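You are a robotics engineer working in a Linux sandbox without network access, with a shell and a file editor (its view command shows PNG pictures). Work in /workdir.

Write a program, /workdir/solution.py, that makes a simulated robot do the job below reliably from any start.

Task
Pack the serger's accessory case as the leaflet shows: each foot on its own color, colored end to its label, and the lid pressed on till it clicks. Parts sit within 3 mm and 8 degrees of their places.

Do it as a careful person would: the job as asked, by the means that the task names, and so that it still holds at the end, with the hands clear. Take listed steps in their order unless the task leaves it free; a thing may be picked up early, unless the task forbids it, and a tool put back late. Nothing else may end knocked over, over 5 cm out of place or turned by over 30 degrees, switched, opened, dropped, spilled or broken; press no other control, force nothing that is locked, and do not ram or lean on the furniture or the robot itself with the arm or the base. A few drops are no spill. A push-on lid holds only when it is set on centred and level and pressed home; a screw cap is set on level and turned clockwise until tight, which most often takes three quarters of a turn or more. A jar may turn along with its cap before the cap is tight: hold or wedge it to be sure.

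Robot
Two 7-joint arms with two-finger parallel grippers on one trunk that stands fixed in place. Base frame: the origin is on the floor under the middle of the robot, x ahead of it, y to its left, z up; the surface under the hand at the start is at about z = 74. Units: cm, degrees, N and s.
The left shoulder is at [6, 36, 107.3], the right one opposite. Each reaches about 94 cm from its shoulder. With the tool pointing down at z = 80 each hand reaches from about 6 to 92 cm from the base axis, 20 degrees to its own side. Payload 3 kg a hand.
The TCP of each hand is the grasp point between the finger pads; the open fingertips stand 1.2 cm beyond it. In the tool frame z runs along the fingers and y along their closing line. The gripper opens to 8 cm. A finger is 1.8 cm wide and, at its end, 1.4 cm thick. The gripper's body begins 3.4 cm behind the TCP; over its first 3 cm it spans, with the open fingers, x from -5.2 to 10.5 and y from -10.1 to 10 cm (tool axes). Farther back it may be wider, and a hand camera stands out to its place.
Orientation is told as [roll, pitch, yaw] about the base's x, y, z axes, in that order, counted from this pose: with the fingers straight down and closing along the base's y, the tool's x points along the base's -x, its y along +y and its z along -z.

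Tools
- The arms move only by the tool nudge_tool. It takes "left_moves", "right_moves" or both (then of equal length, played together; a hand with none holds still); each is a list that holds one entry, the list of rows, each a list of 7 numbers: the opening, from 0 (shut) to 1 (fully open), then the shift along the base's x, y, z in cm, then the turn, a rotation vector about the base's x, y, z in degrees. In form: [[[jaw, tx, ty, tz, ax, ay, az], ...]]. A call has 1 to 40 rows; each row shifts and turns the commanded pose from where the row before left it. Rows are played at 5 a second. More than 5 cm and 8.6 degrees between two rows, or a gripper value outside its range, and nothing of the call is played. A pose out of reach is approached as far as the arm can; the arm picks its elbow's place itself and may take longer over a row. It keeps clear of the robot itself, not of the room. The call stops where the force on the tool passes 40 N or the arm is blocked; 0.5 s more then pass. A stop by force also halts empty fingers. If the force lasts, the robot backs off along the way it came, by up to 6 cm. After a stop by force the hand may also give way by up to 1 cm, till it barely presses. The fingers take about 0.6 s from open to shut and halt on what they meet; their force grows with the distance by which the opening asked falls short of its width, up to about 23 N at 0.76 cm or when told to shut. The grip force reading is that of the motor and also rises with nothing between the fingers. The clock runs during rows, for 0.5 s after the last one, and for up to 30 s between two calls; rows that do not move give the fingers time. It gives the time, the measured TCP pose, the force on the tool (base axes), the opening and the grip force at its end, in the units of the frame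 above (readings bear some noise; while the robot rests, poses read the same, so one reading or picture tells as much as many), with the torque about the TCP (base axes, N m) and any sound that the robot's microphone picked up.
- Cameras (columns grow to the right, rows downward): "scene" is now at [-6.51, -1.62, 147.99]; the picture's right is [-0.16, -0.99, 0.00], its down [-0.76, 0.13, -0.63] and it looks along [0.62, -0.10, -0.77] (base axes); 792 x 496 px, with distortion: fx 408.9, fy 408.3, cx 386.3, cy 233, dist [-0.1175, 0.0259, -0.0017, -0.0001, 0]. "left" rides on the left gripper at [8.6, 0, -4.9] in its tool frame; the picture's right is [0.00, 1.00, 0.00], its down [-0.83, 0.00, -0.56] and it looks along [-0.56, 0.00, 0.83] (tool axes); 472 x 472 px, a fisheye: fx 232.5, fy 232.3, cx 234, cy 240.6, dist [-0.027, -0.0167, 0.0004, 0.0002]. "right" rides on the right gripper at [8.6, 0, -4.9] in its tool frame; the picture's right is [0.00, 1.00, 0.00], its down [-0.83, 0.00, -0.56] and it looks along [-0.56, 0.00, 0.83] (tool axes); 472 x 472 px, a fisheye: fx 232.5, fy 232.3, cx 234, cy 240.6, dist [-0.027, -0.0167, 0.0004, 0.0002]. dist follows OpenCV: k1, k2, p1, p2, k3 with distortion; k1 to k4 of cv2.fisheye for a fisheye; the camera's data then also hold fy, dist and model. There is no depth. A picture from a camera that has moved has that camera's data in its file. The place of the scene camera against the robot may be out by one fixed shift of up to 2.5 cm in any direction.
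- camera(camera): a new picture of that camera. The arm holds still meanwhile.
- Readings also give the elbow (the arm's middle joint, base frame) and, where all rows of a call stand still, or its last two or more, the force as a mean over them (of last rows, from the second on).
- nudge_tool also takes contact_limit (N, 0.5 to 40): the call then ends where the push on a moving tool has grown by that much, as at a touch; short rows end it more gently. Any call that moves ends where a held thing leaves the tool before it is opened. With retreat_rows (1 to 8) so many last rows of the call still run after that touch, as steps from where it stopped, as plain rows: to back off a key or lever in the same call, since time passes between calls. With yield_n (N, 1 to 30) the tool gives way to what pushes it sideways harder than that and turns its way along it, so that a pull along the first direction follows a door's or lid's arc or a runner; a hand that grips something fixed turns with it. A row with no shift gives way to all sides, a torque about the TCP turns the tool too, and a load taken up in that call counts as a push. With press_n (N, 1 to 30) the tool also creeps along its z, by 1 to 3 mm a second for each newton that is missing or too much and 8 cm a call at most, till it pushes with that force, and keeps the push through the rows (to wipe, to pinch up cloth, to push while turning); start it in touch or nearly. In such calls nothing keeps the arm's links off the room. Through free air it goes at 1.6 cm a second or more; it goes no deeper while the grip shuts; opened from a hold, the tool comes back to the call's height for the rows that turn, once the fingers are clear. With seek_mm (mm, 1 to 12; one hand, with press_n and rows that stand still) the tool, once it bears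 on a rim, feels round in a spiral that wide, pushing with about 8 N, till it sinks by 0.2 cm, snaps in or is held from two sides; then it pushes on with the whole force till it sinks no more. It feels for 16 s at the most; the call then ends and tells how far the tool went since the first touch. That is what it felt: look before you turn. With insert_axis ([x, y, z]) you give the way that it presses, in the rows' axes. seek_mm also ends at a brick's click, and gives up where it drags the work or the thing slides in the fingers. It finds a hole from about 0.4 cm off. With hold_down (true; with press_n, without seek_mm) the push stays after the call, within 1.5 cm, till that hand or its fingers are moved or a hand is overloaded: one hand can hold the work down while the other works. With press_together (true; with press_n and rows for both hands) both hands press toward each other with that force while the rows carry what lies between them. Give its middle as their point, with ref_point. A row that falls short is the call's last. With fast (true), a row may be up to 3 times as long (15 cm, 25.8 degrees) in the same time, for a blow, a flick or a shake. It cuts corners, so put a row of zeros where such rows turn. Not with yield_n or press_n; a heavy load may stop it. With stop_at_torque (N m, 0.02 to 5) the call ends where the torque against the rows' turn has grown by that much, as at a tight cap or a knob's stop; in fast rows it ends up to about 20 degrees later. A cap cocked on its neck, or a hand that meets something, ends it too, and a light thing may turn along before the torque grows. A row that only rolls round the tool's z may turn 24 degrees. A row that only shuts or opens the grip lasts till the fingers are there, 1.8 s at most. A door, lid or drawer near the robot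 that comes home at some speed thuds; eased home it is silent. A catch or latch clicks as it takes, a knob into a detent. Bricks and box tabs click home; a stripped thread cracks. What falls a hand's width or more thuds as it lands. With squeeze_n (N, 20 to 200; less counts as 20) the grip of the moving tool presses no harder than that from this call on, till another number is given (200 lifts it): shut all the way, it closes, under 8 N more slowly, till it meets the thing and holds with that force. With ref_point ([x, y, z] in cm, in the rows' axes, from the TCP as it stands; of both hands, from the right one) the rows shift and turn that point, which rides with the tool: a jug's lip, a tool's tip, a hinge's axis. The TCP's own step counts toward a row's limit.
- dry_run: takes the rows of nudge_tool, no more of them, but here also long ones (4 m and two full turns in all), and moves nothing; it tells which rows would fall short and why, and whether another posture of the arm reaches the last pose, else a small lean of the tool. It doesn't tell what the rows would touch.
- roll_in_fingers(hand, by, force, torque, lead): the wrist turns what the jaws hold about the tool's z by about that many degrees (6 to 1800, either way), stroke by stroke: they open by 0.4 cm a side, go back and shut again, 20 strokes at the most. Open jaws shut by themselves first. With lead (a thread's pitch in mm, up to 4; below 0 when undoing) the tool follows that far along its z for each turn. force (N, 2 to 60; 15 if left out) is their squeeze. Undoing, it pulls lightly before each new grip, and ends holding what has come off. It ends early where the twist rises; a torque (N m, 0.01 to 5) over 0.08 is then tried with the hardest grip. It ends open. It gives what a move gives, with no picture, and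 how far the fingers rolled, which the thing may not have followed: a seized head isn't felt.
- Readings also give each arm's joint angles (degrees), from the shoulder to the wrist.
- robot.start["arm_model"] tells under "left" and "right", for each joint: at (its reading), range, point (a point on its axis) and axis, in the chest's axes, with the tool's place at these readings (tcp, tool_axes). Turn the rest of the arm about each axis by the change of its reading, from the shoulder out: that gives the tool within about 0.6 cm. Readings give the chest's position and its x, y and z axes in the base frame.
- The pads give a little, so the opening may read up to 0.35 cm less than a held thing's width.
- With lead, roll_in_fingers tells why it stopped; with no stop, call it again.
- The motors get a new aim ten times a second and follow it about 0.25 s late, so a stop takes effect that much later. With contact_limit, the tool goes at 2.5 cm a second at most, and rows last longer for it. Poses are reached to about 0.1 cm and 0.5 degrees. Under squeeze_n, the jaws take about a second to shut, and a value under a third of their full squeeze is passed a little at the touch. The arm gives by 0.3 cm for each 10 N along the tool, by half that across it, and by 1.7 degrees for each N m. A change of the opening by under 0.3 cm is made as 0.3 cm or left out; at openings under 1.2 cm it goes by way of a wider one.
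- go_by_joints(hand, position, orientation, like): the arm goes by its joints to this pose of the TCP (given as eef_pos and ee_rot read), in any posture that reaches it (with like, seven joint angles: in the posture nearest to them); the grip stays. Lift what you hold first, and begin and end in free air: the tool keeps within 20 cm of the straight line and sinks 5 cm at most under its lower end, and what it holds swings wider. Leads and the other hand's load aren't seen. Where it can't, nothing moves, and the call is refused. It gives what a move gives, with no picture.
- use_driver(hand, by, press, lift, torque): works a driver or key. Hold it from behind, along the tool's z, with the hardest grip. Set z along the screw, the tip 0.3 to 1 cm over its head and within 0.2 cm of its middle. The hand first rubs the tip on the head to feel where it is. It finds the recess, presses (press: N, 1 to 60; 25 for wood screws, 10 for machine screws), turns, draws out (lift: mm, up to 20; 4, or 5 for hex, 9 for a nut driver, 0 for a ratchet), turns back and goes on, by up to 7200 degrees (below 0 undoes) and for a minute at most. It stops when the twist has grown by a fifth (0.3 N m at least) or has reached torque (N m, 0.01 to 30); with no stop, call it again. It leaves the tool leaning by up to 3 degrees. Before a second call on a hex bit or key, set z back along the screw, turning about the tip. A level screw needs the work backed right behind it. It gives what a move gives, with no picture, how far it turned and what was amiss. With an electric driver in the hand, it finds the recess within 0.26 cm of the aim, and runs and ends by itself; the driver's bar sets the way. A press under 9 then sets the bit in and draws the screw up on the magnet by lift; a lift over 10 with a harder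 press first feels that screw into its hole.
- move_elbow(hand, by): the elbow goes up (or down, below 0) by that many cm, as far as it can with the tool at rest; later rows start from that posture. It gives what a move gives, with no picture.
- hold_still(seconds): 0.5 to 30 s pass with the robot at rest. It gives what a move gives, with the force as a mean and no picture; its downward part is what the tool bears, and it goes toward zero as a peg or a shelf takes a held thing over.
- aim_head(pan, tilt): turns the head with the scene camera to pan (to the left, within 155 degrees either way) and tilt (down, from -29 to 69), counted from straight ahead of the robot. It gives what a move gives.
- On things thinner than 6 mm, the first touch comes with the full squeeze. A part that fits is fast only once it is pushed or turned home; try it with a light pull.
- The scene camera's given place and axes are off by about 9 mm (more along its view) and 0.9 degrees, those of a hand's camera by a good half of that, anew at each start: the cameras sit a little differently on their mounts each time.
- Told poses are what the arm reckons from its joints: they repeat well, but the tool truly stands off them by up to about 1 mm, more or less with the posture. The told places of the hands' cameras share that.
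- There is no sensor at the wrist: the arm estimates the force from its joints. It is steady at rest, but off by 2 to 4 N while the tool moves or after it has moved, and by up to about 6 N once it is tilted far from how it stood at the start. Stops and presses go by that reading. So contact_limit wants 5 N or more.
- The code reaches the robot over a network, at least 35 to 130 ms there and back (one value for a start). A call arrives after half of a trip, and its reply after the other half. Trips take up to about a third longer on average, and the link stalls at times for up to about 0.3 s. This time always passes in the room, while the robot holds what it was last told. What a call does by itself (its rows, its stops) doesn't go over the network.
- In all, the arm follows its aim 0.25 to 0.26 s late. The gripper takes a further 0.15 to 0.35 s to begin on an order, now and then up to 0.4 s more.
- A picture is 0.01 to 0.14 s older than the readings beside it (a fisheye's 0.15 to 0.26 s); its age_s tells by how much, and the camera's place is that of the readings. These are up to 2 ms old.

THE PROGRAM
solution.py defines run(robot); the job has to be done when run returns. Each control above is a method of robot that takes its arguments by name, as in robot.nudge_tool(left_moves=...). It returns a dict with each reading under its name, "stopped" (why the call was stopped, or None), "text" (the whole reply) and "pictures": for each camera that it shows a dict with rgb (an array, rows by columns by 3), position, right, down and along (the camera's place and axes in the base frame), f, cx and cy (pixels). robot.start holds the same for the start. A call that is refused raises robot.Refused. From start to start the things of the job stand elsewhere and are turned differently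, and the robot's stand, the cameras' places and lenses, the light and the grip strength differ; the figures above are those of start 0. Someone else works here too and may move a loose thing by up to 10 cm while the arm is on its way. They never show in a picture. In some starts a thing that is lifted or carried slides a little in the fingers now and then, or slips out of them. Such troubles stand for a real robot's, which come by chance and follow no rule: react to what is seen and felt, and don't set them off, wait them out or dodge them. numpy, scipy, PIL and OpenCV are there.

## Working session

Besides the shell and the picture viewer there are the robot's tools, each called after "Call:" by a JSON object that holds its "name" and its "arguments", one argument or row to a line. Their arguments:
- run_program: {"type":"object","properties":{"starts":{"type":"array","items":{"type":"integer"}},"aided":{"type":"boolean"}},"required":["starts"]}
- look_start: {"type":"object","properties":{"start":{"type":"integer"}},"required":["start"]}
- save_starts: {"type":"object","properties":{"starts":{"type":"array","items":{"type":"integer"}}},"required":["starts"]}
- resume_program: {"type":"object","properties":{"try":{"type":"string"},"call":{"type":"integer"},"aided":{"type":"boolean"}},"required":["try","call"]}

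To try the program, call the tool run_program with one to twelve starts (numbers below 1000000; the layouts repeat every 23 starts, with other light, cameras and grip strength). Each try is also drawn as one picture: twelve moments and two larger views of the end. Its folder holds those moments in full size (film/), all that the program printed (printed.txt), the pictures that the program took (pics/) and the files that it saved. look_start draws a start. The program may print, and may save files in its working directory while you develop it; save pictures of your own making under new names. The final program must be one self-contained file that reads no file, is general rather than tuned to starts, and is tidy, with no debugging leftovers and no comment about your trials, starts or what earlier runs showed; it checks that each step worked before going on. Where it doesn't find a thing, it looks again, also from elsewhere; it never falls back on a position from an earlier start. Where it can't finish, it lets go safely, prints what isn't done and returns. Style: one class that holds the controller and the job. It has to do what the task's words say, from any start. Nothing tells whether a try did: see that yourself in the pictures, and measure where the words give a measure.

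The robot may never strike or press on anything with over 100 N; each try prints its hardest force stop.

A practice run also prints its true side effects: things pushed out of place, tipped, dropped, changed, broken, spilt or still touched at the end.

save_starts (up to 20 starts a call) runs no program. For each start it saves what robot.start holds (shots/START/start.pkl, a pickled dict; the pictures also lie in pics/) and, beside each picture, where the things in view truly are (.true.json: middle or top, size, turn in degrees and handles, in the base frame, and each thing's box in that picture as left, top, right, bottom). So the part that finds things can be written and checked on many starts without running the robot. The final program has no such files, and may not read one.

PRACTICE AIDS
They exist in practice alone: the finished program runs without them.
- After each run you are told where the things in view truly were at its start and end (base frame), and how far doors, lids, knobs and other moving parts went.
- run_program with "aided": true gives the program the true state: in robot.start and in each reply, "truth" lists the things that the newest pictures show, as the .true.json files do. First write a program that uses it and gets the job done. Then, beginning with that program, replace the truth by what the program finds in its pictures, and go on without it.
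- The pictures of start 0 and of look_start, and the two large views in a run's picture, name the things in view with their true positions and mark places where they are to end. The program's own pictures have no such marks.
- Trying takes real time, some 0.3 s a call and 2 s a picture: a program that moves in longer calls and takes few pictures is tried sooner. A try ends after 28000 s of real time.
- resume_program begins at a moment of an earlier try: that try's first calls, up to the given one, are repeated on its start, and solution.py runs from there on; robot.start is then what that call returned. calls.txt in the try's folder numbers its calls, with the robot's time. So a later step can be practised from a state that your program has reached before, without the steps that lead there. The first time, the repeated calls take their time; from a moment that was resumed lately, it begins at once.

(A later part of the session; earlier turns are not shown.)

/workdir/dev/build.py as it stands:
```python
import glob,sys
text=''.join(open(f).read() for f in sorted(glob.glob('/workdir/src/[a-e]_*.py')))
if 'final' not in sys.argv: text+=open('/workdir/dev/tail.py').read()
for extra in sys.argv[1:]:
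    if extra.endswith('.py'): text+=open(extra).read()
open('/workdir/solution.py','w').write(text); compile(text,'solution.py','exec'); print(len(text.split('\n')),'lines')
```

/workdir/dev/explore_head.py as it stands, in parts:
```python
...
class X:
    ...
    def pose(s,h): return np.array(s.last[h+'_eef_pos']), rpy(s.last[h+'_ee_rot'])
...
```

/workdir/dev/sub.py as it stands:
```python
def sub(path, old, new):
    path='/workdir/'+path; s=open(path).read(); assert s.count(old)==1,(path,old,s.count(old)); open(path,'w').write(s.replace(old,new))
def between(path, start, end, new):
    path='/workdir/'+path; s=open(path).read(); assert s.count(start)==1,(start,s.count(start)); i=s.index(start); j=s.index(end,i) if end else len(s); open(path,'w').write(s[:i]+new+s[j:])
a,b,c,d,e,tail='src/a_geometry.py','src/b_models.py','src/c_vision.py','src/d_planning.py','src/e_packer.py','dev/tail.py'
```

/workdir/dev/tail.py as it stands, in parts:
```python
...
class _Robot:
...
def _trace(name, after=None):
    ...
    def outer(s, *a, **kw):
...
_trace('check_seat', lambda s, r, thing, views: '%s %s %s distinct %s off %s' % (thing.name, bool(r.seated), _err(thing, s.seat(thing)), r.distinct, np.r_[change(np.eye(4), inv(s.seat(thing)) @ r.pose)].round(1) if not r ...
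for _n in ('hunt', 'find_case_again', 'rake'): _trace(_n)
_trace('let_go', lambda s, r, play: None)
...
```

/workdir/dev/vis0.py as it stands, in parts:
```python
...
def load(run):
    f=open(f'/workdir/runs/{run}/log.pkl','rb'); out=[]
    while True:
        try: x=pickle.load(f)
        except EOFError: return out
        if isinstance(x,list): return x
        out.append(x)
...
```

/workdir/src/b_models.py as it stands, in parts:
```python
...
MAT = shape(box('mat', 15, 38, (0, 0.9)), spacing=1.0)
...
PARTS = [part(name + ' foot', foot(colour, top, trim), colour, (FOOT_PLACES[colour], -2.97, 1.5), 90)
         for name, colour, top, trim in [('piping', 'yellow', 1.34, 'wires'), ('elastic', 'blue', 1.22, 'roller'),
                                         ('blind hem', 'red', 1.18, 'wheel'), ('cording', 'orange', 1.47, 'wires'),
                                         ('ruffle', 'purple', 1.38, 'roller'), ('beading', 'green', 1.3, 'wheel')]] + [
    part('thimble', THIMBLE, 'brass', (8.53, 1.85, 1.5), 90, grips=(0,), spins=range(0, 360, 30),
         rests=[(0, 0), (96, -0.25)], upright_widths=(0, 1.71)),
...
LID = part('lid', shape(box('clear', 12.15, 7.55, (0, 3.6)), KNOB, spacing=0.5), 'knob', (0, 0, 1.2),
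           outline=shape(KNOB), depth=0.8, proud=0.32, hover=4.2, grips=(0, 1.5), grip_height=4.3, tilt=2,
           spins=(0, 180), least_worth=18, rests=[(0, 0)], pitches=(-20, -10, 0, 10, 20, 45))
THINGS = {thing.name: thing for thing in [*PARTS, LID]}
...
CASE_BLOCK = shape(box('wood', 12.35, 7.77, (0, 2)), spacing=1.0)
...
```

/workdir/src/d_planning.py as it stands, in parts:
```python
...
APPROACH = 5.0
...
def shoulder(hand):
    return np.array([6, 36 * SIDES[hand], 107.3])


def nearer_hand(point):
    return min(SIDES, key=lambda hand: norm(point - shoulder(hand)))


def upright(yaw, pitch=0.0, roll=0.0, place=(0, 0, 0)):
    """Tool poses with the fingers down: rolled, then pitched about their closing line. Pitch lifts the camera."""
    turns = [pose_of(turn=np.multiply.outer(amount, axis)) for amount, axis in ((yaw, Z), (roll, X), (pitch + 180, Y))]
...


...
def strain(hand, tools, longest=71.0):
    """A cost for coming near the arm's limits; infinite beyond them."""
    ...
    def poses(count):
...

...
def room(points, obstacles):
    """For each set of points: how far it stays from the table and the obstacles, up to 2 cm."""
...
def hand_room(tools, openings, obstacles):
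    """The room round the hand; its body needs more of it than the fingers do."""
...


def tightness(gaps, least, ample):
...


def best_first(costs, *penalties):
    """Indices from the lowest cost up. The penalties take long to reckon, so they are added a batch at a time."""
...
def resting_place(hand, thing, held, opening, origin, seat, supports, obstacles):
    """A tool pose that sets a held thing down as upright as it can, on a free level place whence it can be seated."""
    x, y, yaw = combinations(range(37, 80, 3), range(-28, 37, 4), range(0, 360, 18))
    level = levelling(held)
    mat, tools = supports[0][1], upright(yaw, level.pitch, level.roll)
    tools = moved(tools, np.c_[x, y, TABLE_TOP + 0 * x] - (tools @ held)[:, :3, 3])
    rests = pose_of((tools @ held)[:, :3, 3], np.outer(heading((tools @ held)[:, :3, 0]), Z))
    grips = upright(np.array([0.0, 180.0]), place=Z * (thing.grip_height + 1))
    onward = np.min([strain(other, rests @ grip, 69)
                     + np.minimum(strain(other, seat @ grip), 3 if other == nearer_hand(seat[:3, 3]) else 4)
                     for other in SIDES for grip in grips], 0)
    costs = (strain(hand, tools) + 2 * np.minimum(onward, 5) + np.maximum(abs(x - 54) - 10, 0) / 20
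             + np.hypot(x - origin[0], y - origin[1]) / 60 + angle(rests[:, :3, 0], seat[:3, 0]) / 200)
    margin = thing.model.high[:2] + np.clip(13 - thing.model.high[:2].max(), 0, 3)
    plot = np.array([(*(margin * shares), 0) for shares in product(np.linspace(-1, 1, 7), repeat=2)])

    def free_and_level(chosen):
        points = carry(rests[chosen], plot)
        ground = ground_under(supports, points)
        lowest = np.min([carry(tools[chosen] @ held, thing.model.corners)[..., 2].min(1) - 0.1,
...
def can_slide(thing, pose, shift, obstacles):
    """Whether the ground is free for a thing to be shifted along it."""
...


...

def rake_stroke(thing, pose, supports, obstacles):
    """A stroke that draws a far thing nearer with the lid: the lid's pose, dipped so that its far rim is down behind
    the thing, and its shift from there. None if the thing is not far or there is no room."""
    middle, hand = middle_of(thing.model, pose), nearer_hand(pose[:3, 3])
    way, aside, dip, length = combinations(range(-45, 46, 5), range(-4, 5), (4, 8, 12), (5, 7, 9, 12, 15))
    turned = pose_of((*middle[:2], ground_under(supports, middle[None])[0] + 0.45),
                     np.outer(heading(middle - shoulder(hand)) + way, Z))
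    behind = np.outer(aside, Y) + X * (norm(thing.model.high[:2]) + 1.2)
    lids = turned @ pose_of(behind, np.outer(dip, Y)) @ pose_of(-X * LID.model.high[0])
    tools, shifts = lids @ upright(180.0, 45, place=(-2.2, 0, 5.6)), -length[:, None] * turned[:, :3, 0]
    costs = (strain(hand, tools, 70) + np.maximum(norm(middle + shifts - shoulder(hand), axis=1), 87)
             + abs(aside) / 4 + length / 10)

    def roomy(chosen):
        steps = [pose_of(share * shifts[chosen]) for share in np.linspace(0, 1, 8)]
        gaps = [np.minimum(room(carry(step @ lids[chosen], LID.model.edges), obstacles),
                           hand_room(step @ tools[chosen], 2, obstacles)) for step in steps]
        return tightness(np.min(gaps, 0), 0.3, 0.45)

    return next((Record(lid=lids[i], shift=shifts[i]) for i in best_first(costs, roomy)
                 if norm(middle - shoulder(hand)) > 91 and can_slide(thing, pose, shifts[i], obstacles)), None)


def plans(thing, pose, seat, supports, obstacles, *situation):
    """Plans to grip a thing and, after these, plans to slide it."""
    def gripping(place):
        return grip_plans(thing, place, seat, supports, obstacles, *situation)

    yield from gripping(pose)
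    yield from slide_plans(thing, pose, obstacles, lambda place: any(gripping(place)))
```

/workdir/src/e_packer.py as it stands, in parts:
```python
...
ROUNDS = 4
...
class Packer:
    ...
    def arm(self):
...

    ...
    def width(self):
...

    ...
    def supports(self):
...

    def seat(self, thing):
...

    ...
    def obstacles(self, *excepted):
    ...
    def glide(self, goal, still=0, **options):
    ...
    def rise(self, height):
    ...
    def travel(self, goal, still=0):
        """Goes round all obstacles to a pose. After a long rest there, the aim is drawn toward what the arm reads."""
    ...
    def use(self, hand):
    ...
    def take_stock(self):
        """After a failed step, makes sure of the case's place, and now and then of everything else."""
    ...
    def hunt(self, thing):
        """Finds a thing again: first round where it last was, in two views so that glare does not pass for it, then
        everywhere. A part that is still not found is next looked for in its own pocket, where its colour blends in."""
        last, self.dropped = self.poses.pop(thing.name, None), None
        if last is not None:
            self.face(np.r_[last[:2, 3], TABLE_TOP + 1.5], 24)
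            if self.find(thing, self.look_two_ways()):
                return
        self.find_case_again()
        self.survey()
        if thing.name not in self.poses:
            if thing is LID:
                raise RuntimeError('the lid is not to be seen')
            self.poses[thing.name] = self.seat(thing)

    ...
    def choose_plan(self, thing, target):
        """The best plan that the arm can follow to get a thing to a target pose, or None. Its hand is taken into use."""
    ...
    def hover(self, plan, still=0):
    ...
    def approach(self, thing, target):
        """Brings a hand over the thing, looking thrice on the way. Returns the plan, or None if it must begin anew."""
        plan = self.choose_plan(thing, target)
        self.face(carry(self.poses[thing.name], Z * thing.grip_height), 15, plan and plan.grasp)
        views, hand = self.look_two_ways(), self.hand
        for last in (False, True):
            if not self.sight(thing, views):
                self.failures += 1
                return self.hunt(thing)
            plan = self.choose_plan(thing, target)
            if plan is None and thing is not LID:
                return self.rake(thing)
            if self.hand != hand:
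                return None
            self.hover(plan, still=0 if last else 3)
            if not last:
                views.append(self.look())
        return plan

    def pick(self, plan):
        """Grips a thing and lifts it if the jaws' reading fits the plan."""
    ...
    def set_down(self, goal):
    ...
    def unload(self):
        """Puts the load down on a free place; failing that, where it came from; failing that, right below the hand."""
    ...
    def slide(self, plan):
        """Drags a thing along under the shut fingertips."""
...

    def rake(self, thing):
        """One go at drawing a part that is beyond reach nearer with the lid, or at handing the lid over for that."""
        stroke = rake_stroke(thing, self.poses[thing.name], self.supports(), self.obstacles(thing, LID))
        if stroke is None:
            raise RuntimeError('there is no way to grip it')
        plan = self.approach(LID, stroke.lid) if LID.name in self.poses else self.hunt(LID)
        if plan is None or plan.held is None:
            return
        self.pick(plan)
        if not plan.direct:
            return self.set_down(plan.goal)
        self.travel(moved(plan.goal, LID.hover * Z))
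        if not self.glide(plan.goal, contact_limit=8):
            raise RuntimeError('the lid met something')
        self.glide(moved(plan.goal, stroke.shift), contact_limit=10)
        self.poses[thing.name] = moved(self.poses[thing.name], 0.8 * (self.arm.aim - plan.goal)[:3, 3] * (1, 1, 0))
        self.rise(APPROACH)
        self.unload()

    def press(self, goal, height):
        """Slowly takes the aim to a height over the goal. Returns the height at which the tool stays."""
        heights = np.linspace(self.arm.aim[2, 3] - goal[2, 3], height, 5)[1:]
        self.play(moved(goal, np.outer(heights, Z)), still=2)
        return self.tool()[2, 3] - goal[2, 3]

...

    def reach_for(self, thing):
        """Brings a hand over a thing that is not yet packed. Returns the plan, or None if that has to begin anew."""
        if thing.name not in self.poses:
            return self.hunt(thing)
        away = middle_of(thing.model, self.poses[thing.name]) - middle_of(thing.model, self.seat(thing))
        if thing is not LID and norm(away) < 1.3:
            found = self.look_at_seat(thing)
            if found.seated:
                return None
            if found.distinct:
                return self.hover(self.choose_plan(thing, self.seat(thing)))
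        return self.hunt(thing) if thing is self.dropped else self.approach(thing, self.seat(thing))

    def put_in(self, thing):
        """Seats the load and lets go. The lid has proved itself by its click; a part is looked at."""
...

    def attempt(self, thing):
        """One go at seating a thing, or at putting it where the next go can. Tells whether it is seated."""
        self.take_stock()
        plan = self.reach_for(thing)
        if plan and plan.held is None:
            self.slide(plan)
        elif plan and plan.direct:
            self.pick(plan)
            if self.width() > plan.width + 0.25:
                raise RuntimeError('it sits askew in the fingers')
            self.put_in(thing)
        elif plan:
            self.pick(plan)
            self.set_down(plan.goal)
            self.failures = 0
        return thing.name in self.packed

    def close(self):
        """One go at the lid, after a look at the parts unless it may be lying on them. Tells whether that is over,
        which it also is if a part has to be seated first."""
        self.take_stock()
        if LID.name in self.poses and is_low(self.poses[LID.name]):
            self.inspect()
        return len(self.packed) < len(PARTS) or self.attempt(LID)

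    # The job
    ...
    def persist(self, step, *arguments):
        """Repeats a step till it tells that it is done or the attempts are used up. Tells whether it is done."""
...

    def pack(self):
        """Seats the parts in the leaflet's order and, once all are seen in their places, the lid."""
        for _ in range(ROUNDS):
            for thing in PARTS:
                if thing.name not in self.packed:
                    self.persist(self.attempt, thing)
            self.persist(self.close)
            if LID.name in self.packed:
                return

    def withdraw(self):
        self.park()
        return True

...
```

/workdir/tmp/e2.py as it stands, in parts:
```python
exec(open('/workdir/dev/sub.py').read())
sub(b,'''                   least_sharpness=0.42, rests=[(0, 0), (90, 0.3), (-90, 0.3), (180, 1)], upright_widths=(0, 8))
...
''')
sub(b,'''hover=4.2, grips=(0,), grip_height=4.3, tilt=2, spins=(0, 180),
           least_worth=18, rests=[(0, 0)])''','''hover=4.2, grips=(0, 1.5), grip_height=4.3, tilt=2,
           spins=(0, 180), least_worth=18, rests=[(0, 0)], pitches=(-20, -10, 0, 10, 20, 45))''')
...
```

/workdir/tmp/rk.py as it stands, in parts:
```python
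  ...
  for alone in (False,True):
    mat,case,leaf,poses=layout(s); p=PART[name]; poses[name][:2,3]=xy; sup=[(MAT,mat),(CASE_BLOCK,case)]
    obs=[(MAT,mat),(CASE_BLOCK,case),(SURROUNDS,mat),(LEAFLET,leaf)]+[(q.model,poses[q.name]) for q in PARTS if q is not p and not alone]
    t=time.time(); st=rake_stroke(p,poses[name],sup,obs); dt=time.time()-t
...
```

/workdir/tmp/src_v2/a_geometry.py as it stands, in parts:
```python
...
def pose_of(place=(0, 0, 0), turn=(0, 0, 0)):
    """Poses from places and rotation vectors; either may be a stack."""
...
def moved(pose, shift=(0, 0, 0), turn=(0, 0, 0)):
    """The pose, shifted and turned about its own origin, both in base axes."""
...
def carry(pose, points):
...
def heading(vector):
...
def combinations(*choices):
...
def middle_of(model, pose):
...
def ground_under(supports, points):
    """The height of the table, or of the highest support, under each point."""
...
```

```bash
cd /workdir; cat > tmp/e3.py <<'EOF'
exec(open('/workdir/dev/sub.py').read())
sub(b,'''hover=4.2, grips=(0, 1.5), grip_height=4.3, tilt=2,
           spins=(0, 180), least_worth=18,''','''hover=4.2, grips=(0,), grip_height=4.3, tilt=2, spins=(0, 180),
           least_worth=18,''')
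between(d,"    grips = upright(np.array([0.0, 180.0])","    costs = (strain(hand, tools) + 2 *",'''    turns, pitches = combinations((0, 180), (0, thing.pitches[-1]))
    grips = upright(turns, pitches, place=Z * (thing.grip_height + 1))
    onward = np.min([strain(other, rests @ grip, 69) + np.minimum(strain(other, seat @ grip), 4) + pitch / 40
                     for other in SIDES for grip, pitch in zip(grips, pitches)], 0)
''')
sub(d,"for grip in grips], 0)\n        return tightness(hand_room(tools[chosen], opening","for grip in grips[::2]], 0)\n        return tightness(hand_room(tools[chosen], opening")
between(d,'def rake_stroke(','def plans(','''def rake_stroke(thing, pose, supports, obstacles):
    """A stroke that draws a far thing nearer with the lid: the lid's pose, dipped so that its far rim is down behind
    the thing, and its shift from there. None if the thing is not far or there is no room."""
    middle, hand = middle_of(thing.model, pose), nearer_hand(pose[:3, 3])
    way, aside, length = combinations(range(-45, 46, 5), range(-4, 5), range(3, 15))
    turned = pose_of((*middle[:2], ground_under(supports, middle[None])[0] + 0.45),
                     np.outer(heading(middle - shoulder(hand)) + way, Z))
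    behind = np.outer(aside, Y) + X * (norm(thing.model.high[:2]) + 1.2)
    lids = turned @ pose_of(behind, 12 * Y) @ pose_of(-X * LID.model.high[0])
    tools = lids @ upright(180.0, LID.pitches[-1], place=(-0.2, 0, LID.grip_height + 1.35))
    shifts, strokes = [-(length[:, None] + slack) * turned[:, :3, 0] for slack in (0, 0.9)]
    costs = (strain(hand, tools, 70.2) + np.maximum(norm(middle + shifts - shoulder(hand), axis=1), 87)
             + abs(aside) / 4 + length / 10)

    def roomy(chosen):
        steps = [pose_of(share * strokes[chosen]) for share in np.linspace(0, 1, 8)]
        gaps = [np.minimum(room(carry(step @ lids[chosen], LID.model.edges), obstacles),
                           hand_room(step @ tools[chosen], 2, obstacles)) for step in steps]
        return tightness(np.min(gaps, 0), 0.3, 0.45)

    return next((Record(lid=lids[i], shift=strokes[i]) for i in best_first(costs, roomy)
                 if norm(middle - shoulder(hand)) > 91 and can_slide(thing, pose, shifts[i], obstacles)), None)


''')
EOF
python3 tmp/e3.py
python3 - <<'EOF'
s=open('/workdir/tmp/rk.py').read()
s=s.replace("sup=[(MAT,mat),(CASE_BLOCK,case)]\n","sup=[(MAT,mat),(CASE_BLOCK,case)]; poses[name]=pose_of((*xy,74),Z*heading(poses[name][:3,0]))\n")
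open('/workdir/tmp/rk.py','w').write(s)
EOF
OMP_NUM_THREADS=1 timeout 570 python3 tmp/rk.py | grep -v "tool in lid"
```

```text
18 blind hem foot False lid [89.522 29.541 76.976] yaw -1 dip 12 shift [-3.899  0.066 -0.   ] end [94.68  26.453 74.   ] 95.0 4.1s
     r RELOC ax1 skew 0 pitch 0 roll -0 open 3.9/1.5 at 0.0 tipz 3.79 str 52.6 tw -22 -> [ 70. -16.  75.] pitch 0 str 58.7 tw 62 tilt 0
     l direct ax1 skew 0 pitch 45 roll 0 open 3.9/1.5 at -0.2 tipz 4.15 str 65.7 tw -88 -> [89.5 29.5 77. ] pitch 33 str 67.2 tw -131 tilt 12
18 blind hem foot True lid [89.522 29.541 76.976] yaw -1 dip 12 shift [-9.899  0.168 -0.   ] end [89.881 26.534 74.   ] 90.5 1.7s
     r RELOC ax1 skew 0 pitch 0 roll -0 open 3.9/1.5 at 0.0 tipz 3.79 str 52.6 tw -22 -> [ 70. -16.  75.] pitch 0 str 58.7 tw 62 tilt 0
     l direct ax1 skew 0 pitch 45 roll 0 open 3.9/1.5 at -0.2 tipz 4.15 str 65.7 tw -88 -> [89.5 29.5 77. ] pitch 33 str 67.2 tw -131 tilt 12
12 ruffle foot False lid [92.437 31.135 76.976] yaw 12 dip 12 shift [-5.773 -1.219 -0.   ] end [96.382 29.925 74.   ] 96.3 0.8s
     r RELOC ax1 skew 0 pitch 0 roll -0 open 3.9/1.5 at 0.0 tipz 3.79 str 65.2 tw -30 -> [ 76. -28.  75.] pitch 0 str 62.1 tw 52 tilt 0
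     r RELOC ax1 skew 0 pitch 0 roll -0 open 3.9/1.5 at 0.0 tipz 3.79 str 62.1 tw 52 -> [ 76. -28.  75.] pitch 0 str 62.1 tw 52 tilt 0
     r RELOC ax1 skew 0 pitch 0 roll -0 open 3.9/1.5 at 0.0 tipz 3.79 str 62.1 tw 52 -> [ 76. -28.  75.] pitch 0 str 62.1 tw 52 tilt 0
12 ruffle foot True lid [92.682 31.347 76.976] yaw -3 dip 12 shift [-7.889  0.423 -0.   ] end [94.689 31.239 74.   ] 94.6 0.7s
     r RELOC ax1 skew 0 pitch 0 roll -0 open 3.9/1.5 at 0.0 tipz 3.79 str 65.2 tw -30 -> [49.  -4.  74.1] pitch 0 str 45.5 tw -8 tilt 0
     l direct ax1 skew 0 pitch 45 roll 0 open 3.9/1.5 at -0.2 tipz 4.15 str 63.0 tw 7 -> [92.7 31.3 77. ] pitch 33 str 70.2 tw -135 tilt 12
17 piping foot False lid [92.706 34.262 76.976] yaw -2 dip 12 shift [-13.893   0.439  -0.   ] end [89.886 33.351 74.   ] 90.0 0.5s
     r RELOC ax1 skew 0 pitch 1 roll 0 open 3.9/1.5 at -0.0 tipz 3.80 str 56.0 tw 51 -> [ 70. -24.  75.] pitch 1 str 56.3 tw -124 tilt 0
     r RELOC ax1 skew 0 pitch 0 roll -0 open 3.9/1.5 at 0.0 tipz 3.79 str 56.8 tw 56 -> [46.   0.  74.1] pitch 0 str 45.7 tw -3 tilt 0
     l direct ax1 skew 0 pitch 45 roll 0 open 3.9/1.5 at -0.2 tipz 4.15 str 58.1 tw 7 -> [92.7 34.3 77. ] pitch 33 str 70.1 tw -136 tilt 12
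17 piping foot True lid [92.706 34.262 76.976] yaw -2 dip 12 shift [-13.893   0.439  -0.   ] end [89.886 33.351 74.   ] 90.0 0.4s
     r RELOC ax1 skew 0 pitch 1 roll 0 open 3.9/1.5 at -0.0 tipz 3.80 str 56.0 tw 51 -> [ 70. -24.  75.] pitch 1 str 56.3 tw -124 tilt 0
     r RELOC ax1 skew 0 pitch 0 roll -0 open 3.9/1.5 at 0.0 tipz 3.79 str 56.8 tw 56 -> [46.   0.  74.1] pitch 0 str 45.7 tw -3 tilt 0
     l direct ax1 skew 0 pitch 45 roll 0 open 3.9/1.5 at -0.2 tipz 4.15 str 58.1 tw 7 -> [92.7 34.3 77. ] pitch 33 str 70.1 tw -136 tilt 12
4 beading foot False lid [91.481 26.1   76.976] yaw 20 dip 12 shift [-6.503 -2.307 -0.   ] end [94.798 25.155 74.   ] 95.2 1.8s
     r RELOC ax1 skew 0 pitch 0 roll -0 open 3.9/1.5 at 0.0 tipz 3.79 str 61.6 tw 18 -> [49.  -4.  74.1] pitch 0 str 45.5 tw -8 tilt 0
     l direct ax1 skew 0 pitch 45 roll 0 open 3.9/1.5 at -0.2 tipz 4.15 str 63.0 tw 7 -> [91.5 26.1 77. ] pitch 33 str 70.1 tw -105 tilt 12
4 beading foot True lid [91.481 26.1   76.976] yaw 20 dip 12 shift [-6.503 -2.307 -0.   ] end [94.798 25.155 74.   ] 95.2 1.6s
     r RELOC ax1 skew 0 pitch 0 roll -0 open 3.9/1.5 at 0.0 tipz 3.79 str 61.6 tw 18 -> [49.  -4.  74.1] pitch 0 str 45.5 tw -8 tilt 0
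     l direct ax1 skew 0 pitch 45 roll 0 open 3.9/1.5 at -0.2 tipz 4.15 str 63.0 tw 7 -> [91.5 26.1 77. ] pitch 33 str 70.1 tw -105 tilt 12
9 cording foot False lid [89.525 21.247 76.976] yaw 5 dip 12 shift [-14.84   -1.333  -0.   ] end [86.128 18.933 74.   ] 88.2 0.5s
     r RELOC ax1 skew 0 pitch 0 roll -0 open 3.9/1.5 at 0.0 tipz 3.79 str 52.2 tw 50 -> [ 67. -28.  75.] pitch 0 str 53.2 tw 52 tilt 0
     r RELOC ax1 skew 0 pitch 0 roll -0 open 3.9/1.5 at 0.0 tipz 3.79 str 53.3 tw 52 -> [ 67. -28.  75.] pitch 0 str 53.2 tw 52 tilt 0
     r RELOC ax1 skew 0 pitch 0 roll -0 open 3.9/1.5 at 0.0 tipz 3.79 str 53.3 tw 52 -> [ 67. -28.  75.] pitch 0 str 53.2 tw 52 tilt 0
9 cording foot True lid [89.793 21.427 76.976] yaw -10 dip 12 shift [-13.694   2.382  -0.   ] end [87.044 21.905 74.   ] 88.5 0.4s
     r RELOC ax1 skew 0 pitch 0 roll -0 open 3.9/1.5 at 0.0 tipz 3.79 str 52.2 tw 50 -> [40.   8.  74.1] pitch 0 str 47.5 tw 7 tilt 0
     l direct ax1 skew 0 pitch 45 roll 0 open 3.9/1.5 at -0.2 tipz 4.15 str 48.2 tw 7 -> [89.8 21.4 77. ] pitch 33 str 68.4 tw -135 tilt 12
15 ruffle foot False lid [89.688 35.886 76.976] yaw 23 dip 12 shift [-10.993  -4.557  -0.   ] end [88.206 36.354 74.   ] 88.4 0.4s
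     l direct ax1 skew 0 pitch 45 roll 0 open 3.9/1.5 at -0.2 tipz 4.15 str 66.0 tw -85 -> [89.7 35.9 77. ] pitch 33 str 67.6 tw -109 tilt 12
15 ruffle foot True lid [89.305 36.81  76.976] yaw 23 dip 12 shift [-10.993  -4.557  -0.   ] end [88.206 36.354 74.   ] 88.4 0.4s
     l direct ax1 skew 0 pitch 45 roll 0 open 3.9/1.5 at -0.2 tipz 4.15 str 66.0 tw -85 -> [89.3 36.8 77. ] pitch 33 str 67.2 tw -110 tilt 12
```

```bash
cd /workdir; cat > tmp/e4.py <<'EOF'
exec(open('/workdir/dev/sub.py').read())
sub(e,'''            if plan is None and thing is not LID:
                return self.rake(thing)
''','')
between(e,'    def rake(self, thing):','    def press(self, goal','')
between(e,'    def reach_for(self, thing):','        if thing.name not in self.poses:','''    def reach_for(self, thing, target):
        """Brings a hand over a thing that is not yet packed. Returns the plan, or None if that has to begin anew."""
''')
sub(e,'''                return self.hover(self.choose_plan(thing, self.seat(thing)))
        return self.hunt(thing) if thing is self.dropped else self.approach(thing, self.seat(thing))
''','''                return self.hover(self.choose_plan(thing, target))
        return self.hunt(thing) if thing is self.dropped else self.approach(thing, target)

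    def take_up(self, thing, target):
        """Lifts a thing so that it can be brought to a target pose, or else moves it to where the next go can do that.
        Tells whether it is in the hand."""
        plan = self.reach_for(thing, target)
        if plan and plan.held is None:
            self.slide(plan)
        elif plan and plan.direct:
            self.pick(plan)
            if self.width() > plan.width + 0.25:
                raise RuntimeError('it sits askew in the fingers')
        elif plan:
            self.pick(plan)
            self.set_down(plan.goal)
            self.failures = 0
        return self.load is not None
''')
between(e,'    def attempt(self, thing):','    def close(self):','''    def attempt(self, thing):
        """One go at seating a thing. Tells whether it is seated."""
        self.take_stock()
        if self.take_up(thing, self.seat(thing)):
            self.put_in(thing)
        return thing.name in self.packed

    def rake(self, thing):
        """One go at drawing a part from beyond reach with the lid's rim. Tells whether that is done or of no use."""
        self.take_stock()
        pose = self.poses.get(thing.name)
        stroke = None if pose is None else rake_stroke(thing, pose, self.supports(), self.obstacles(thing, LID))
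        if stroke is None or not self.take_up(LID, stroke.lid):
            return stroke is None
        start = stroke.lid @ inv(self.load.held)
        self.travel(moved(start, LID.hover * Z))
        if not self.glide(start, contact_limit=8):
            raise RuntimeError('the lid met something')
        self.glide(moved(start, stroke.shift), contact_limit=10)
        self.poses[thing.name] = moved(pose, (0.8, 0.8, 0) * (self.arm.aim - start)[:3, 3])
        self.rise(APPROACH)
        self.unload()
        return True

''')
between(e,'    def pack(self):','    def withdraw(self):','''    def unpacked(self):
        return [thing for thing in PARTS if thing.name not in self.packed]

    def pack(self):
        """Seats the parts in the leaflet's order and, once all are seen in their places, the lid. A part that is left
        over is raked nearer, if it lies far, for the next round."""
        for _ in range(ROUNDS):
            for thing in self.unpacked():
                self.persist(self.attempt, thing)
            if len(self.unpacked()) == 1:
                self.persist(self.rake, *self.unpacked())
            self.persist(self.close)
            if LID.name in self.packed:
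                return

''')
sub(e,'return len(self.packed) < len(PARTS) or self.attempt(LID)','return bool(self.unpacked()) or self.attempt(LID)')
sub(tail,"for _n in ('hunt', 'find_case_again', 'rake'): _trace(_n)","for _n in ('hunt', 'find_case_again', 'rake'): _trace(_n)")
EOF
python3 tmp/e4.py; python3 dev/build.py; python3 -c "import solution"; cat dev/mkexp.py
```

```text
1815 lines
"""python3 dev/mkexp.py body.py RUN:CALL ... : dev build + restored states (picked by the joint angles) + experiment(p) in body.py"""
import pickle,sys,base64,subprocess
body=sys.argv[1]; _jobs=sys.argv[2:]
exec(open('/workdir/dev/vis0.py').read())
S=[]
for job in _jobs:
    _run,i=job.split(':'); L=load(_run); e=dict([l for l in L if l['call']>=int(i)][0]); e.pop('picture'); e['packed']=set(e['packed'])
    e['cal']={l['hand']:(l['mount'],l['tint']) for l in L}; S.append(e); print(_run,'resume at call',e['call']-1)
open('/workdir/tmp/_state.py','w').write('''
import base64 as _b
_ALL=_pickle.loads(_b.b64decode(%r))
def restore(robot):
    global _S
    r=_Robot(robot); p=Packer.__new__(Packer); start=robot.start
    _S=min(_ALL,key=lambda e:norm(np.subtract(e['joints'],start[e['hand']+'_joint angles'])))
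    pics={h:r.camera(camera=h)['pictures'][h] for h in SIDES}
    r.start=dict(start,pictures=pics); Packer.__init__(p,r)
    for h in SIDES:
        p.hands[h].mount,p.hands[h].tint=_S['cal'][h]; p.hands[h].opening=start[h+'_grip_width']
    p.hand=_S['hand']; p.case,p.mat,p.leaflet,p.poses,p.packed=[_S[k] for k in('case','mat','leaflet','poses','packed')]
    if _S['held'] is not None: p.load=Record(thing=THINGS[_S['thing']],held=_S['held'],origin=None); p.arm.opening=0
    return p
def run(robot):
    try: experiment(restore(robot))
    except Exception: _tb.print_exc(file=_sys.stdout)
'''%base64.b64encode(pickle.dumps(S)))
subprocess.run(['python3','/workdir/dev/build.py','/workdir/tmp/_state.py',body])
```

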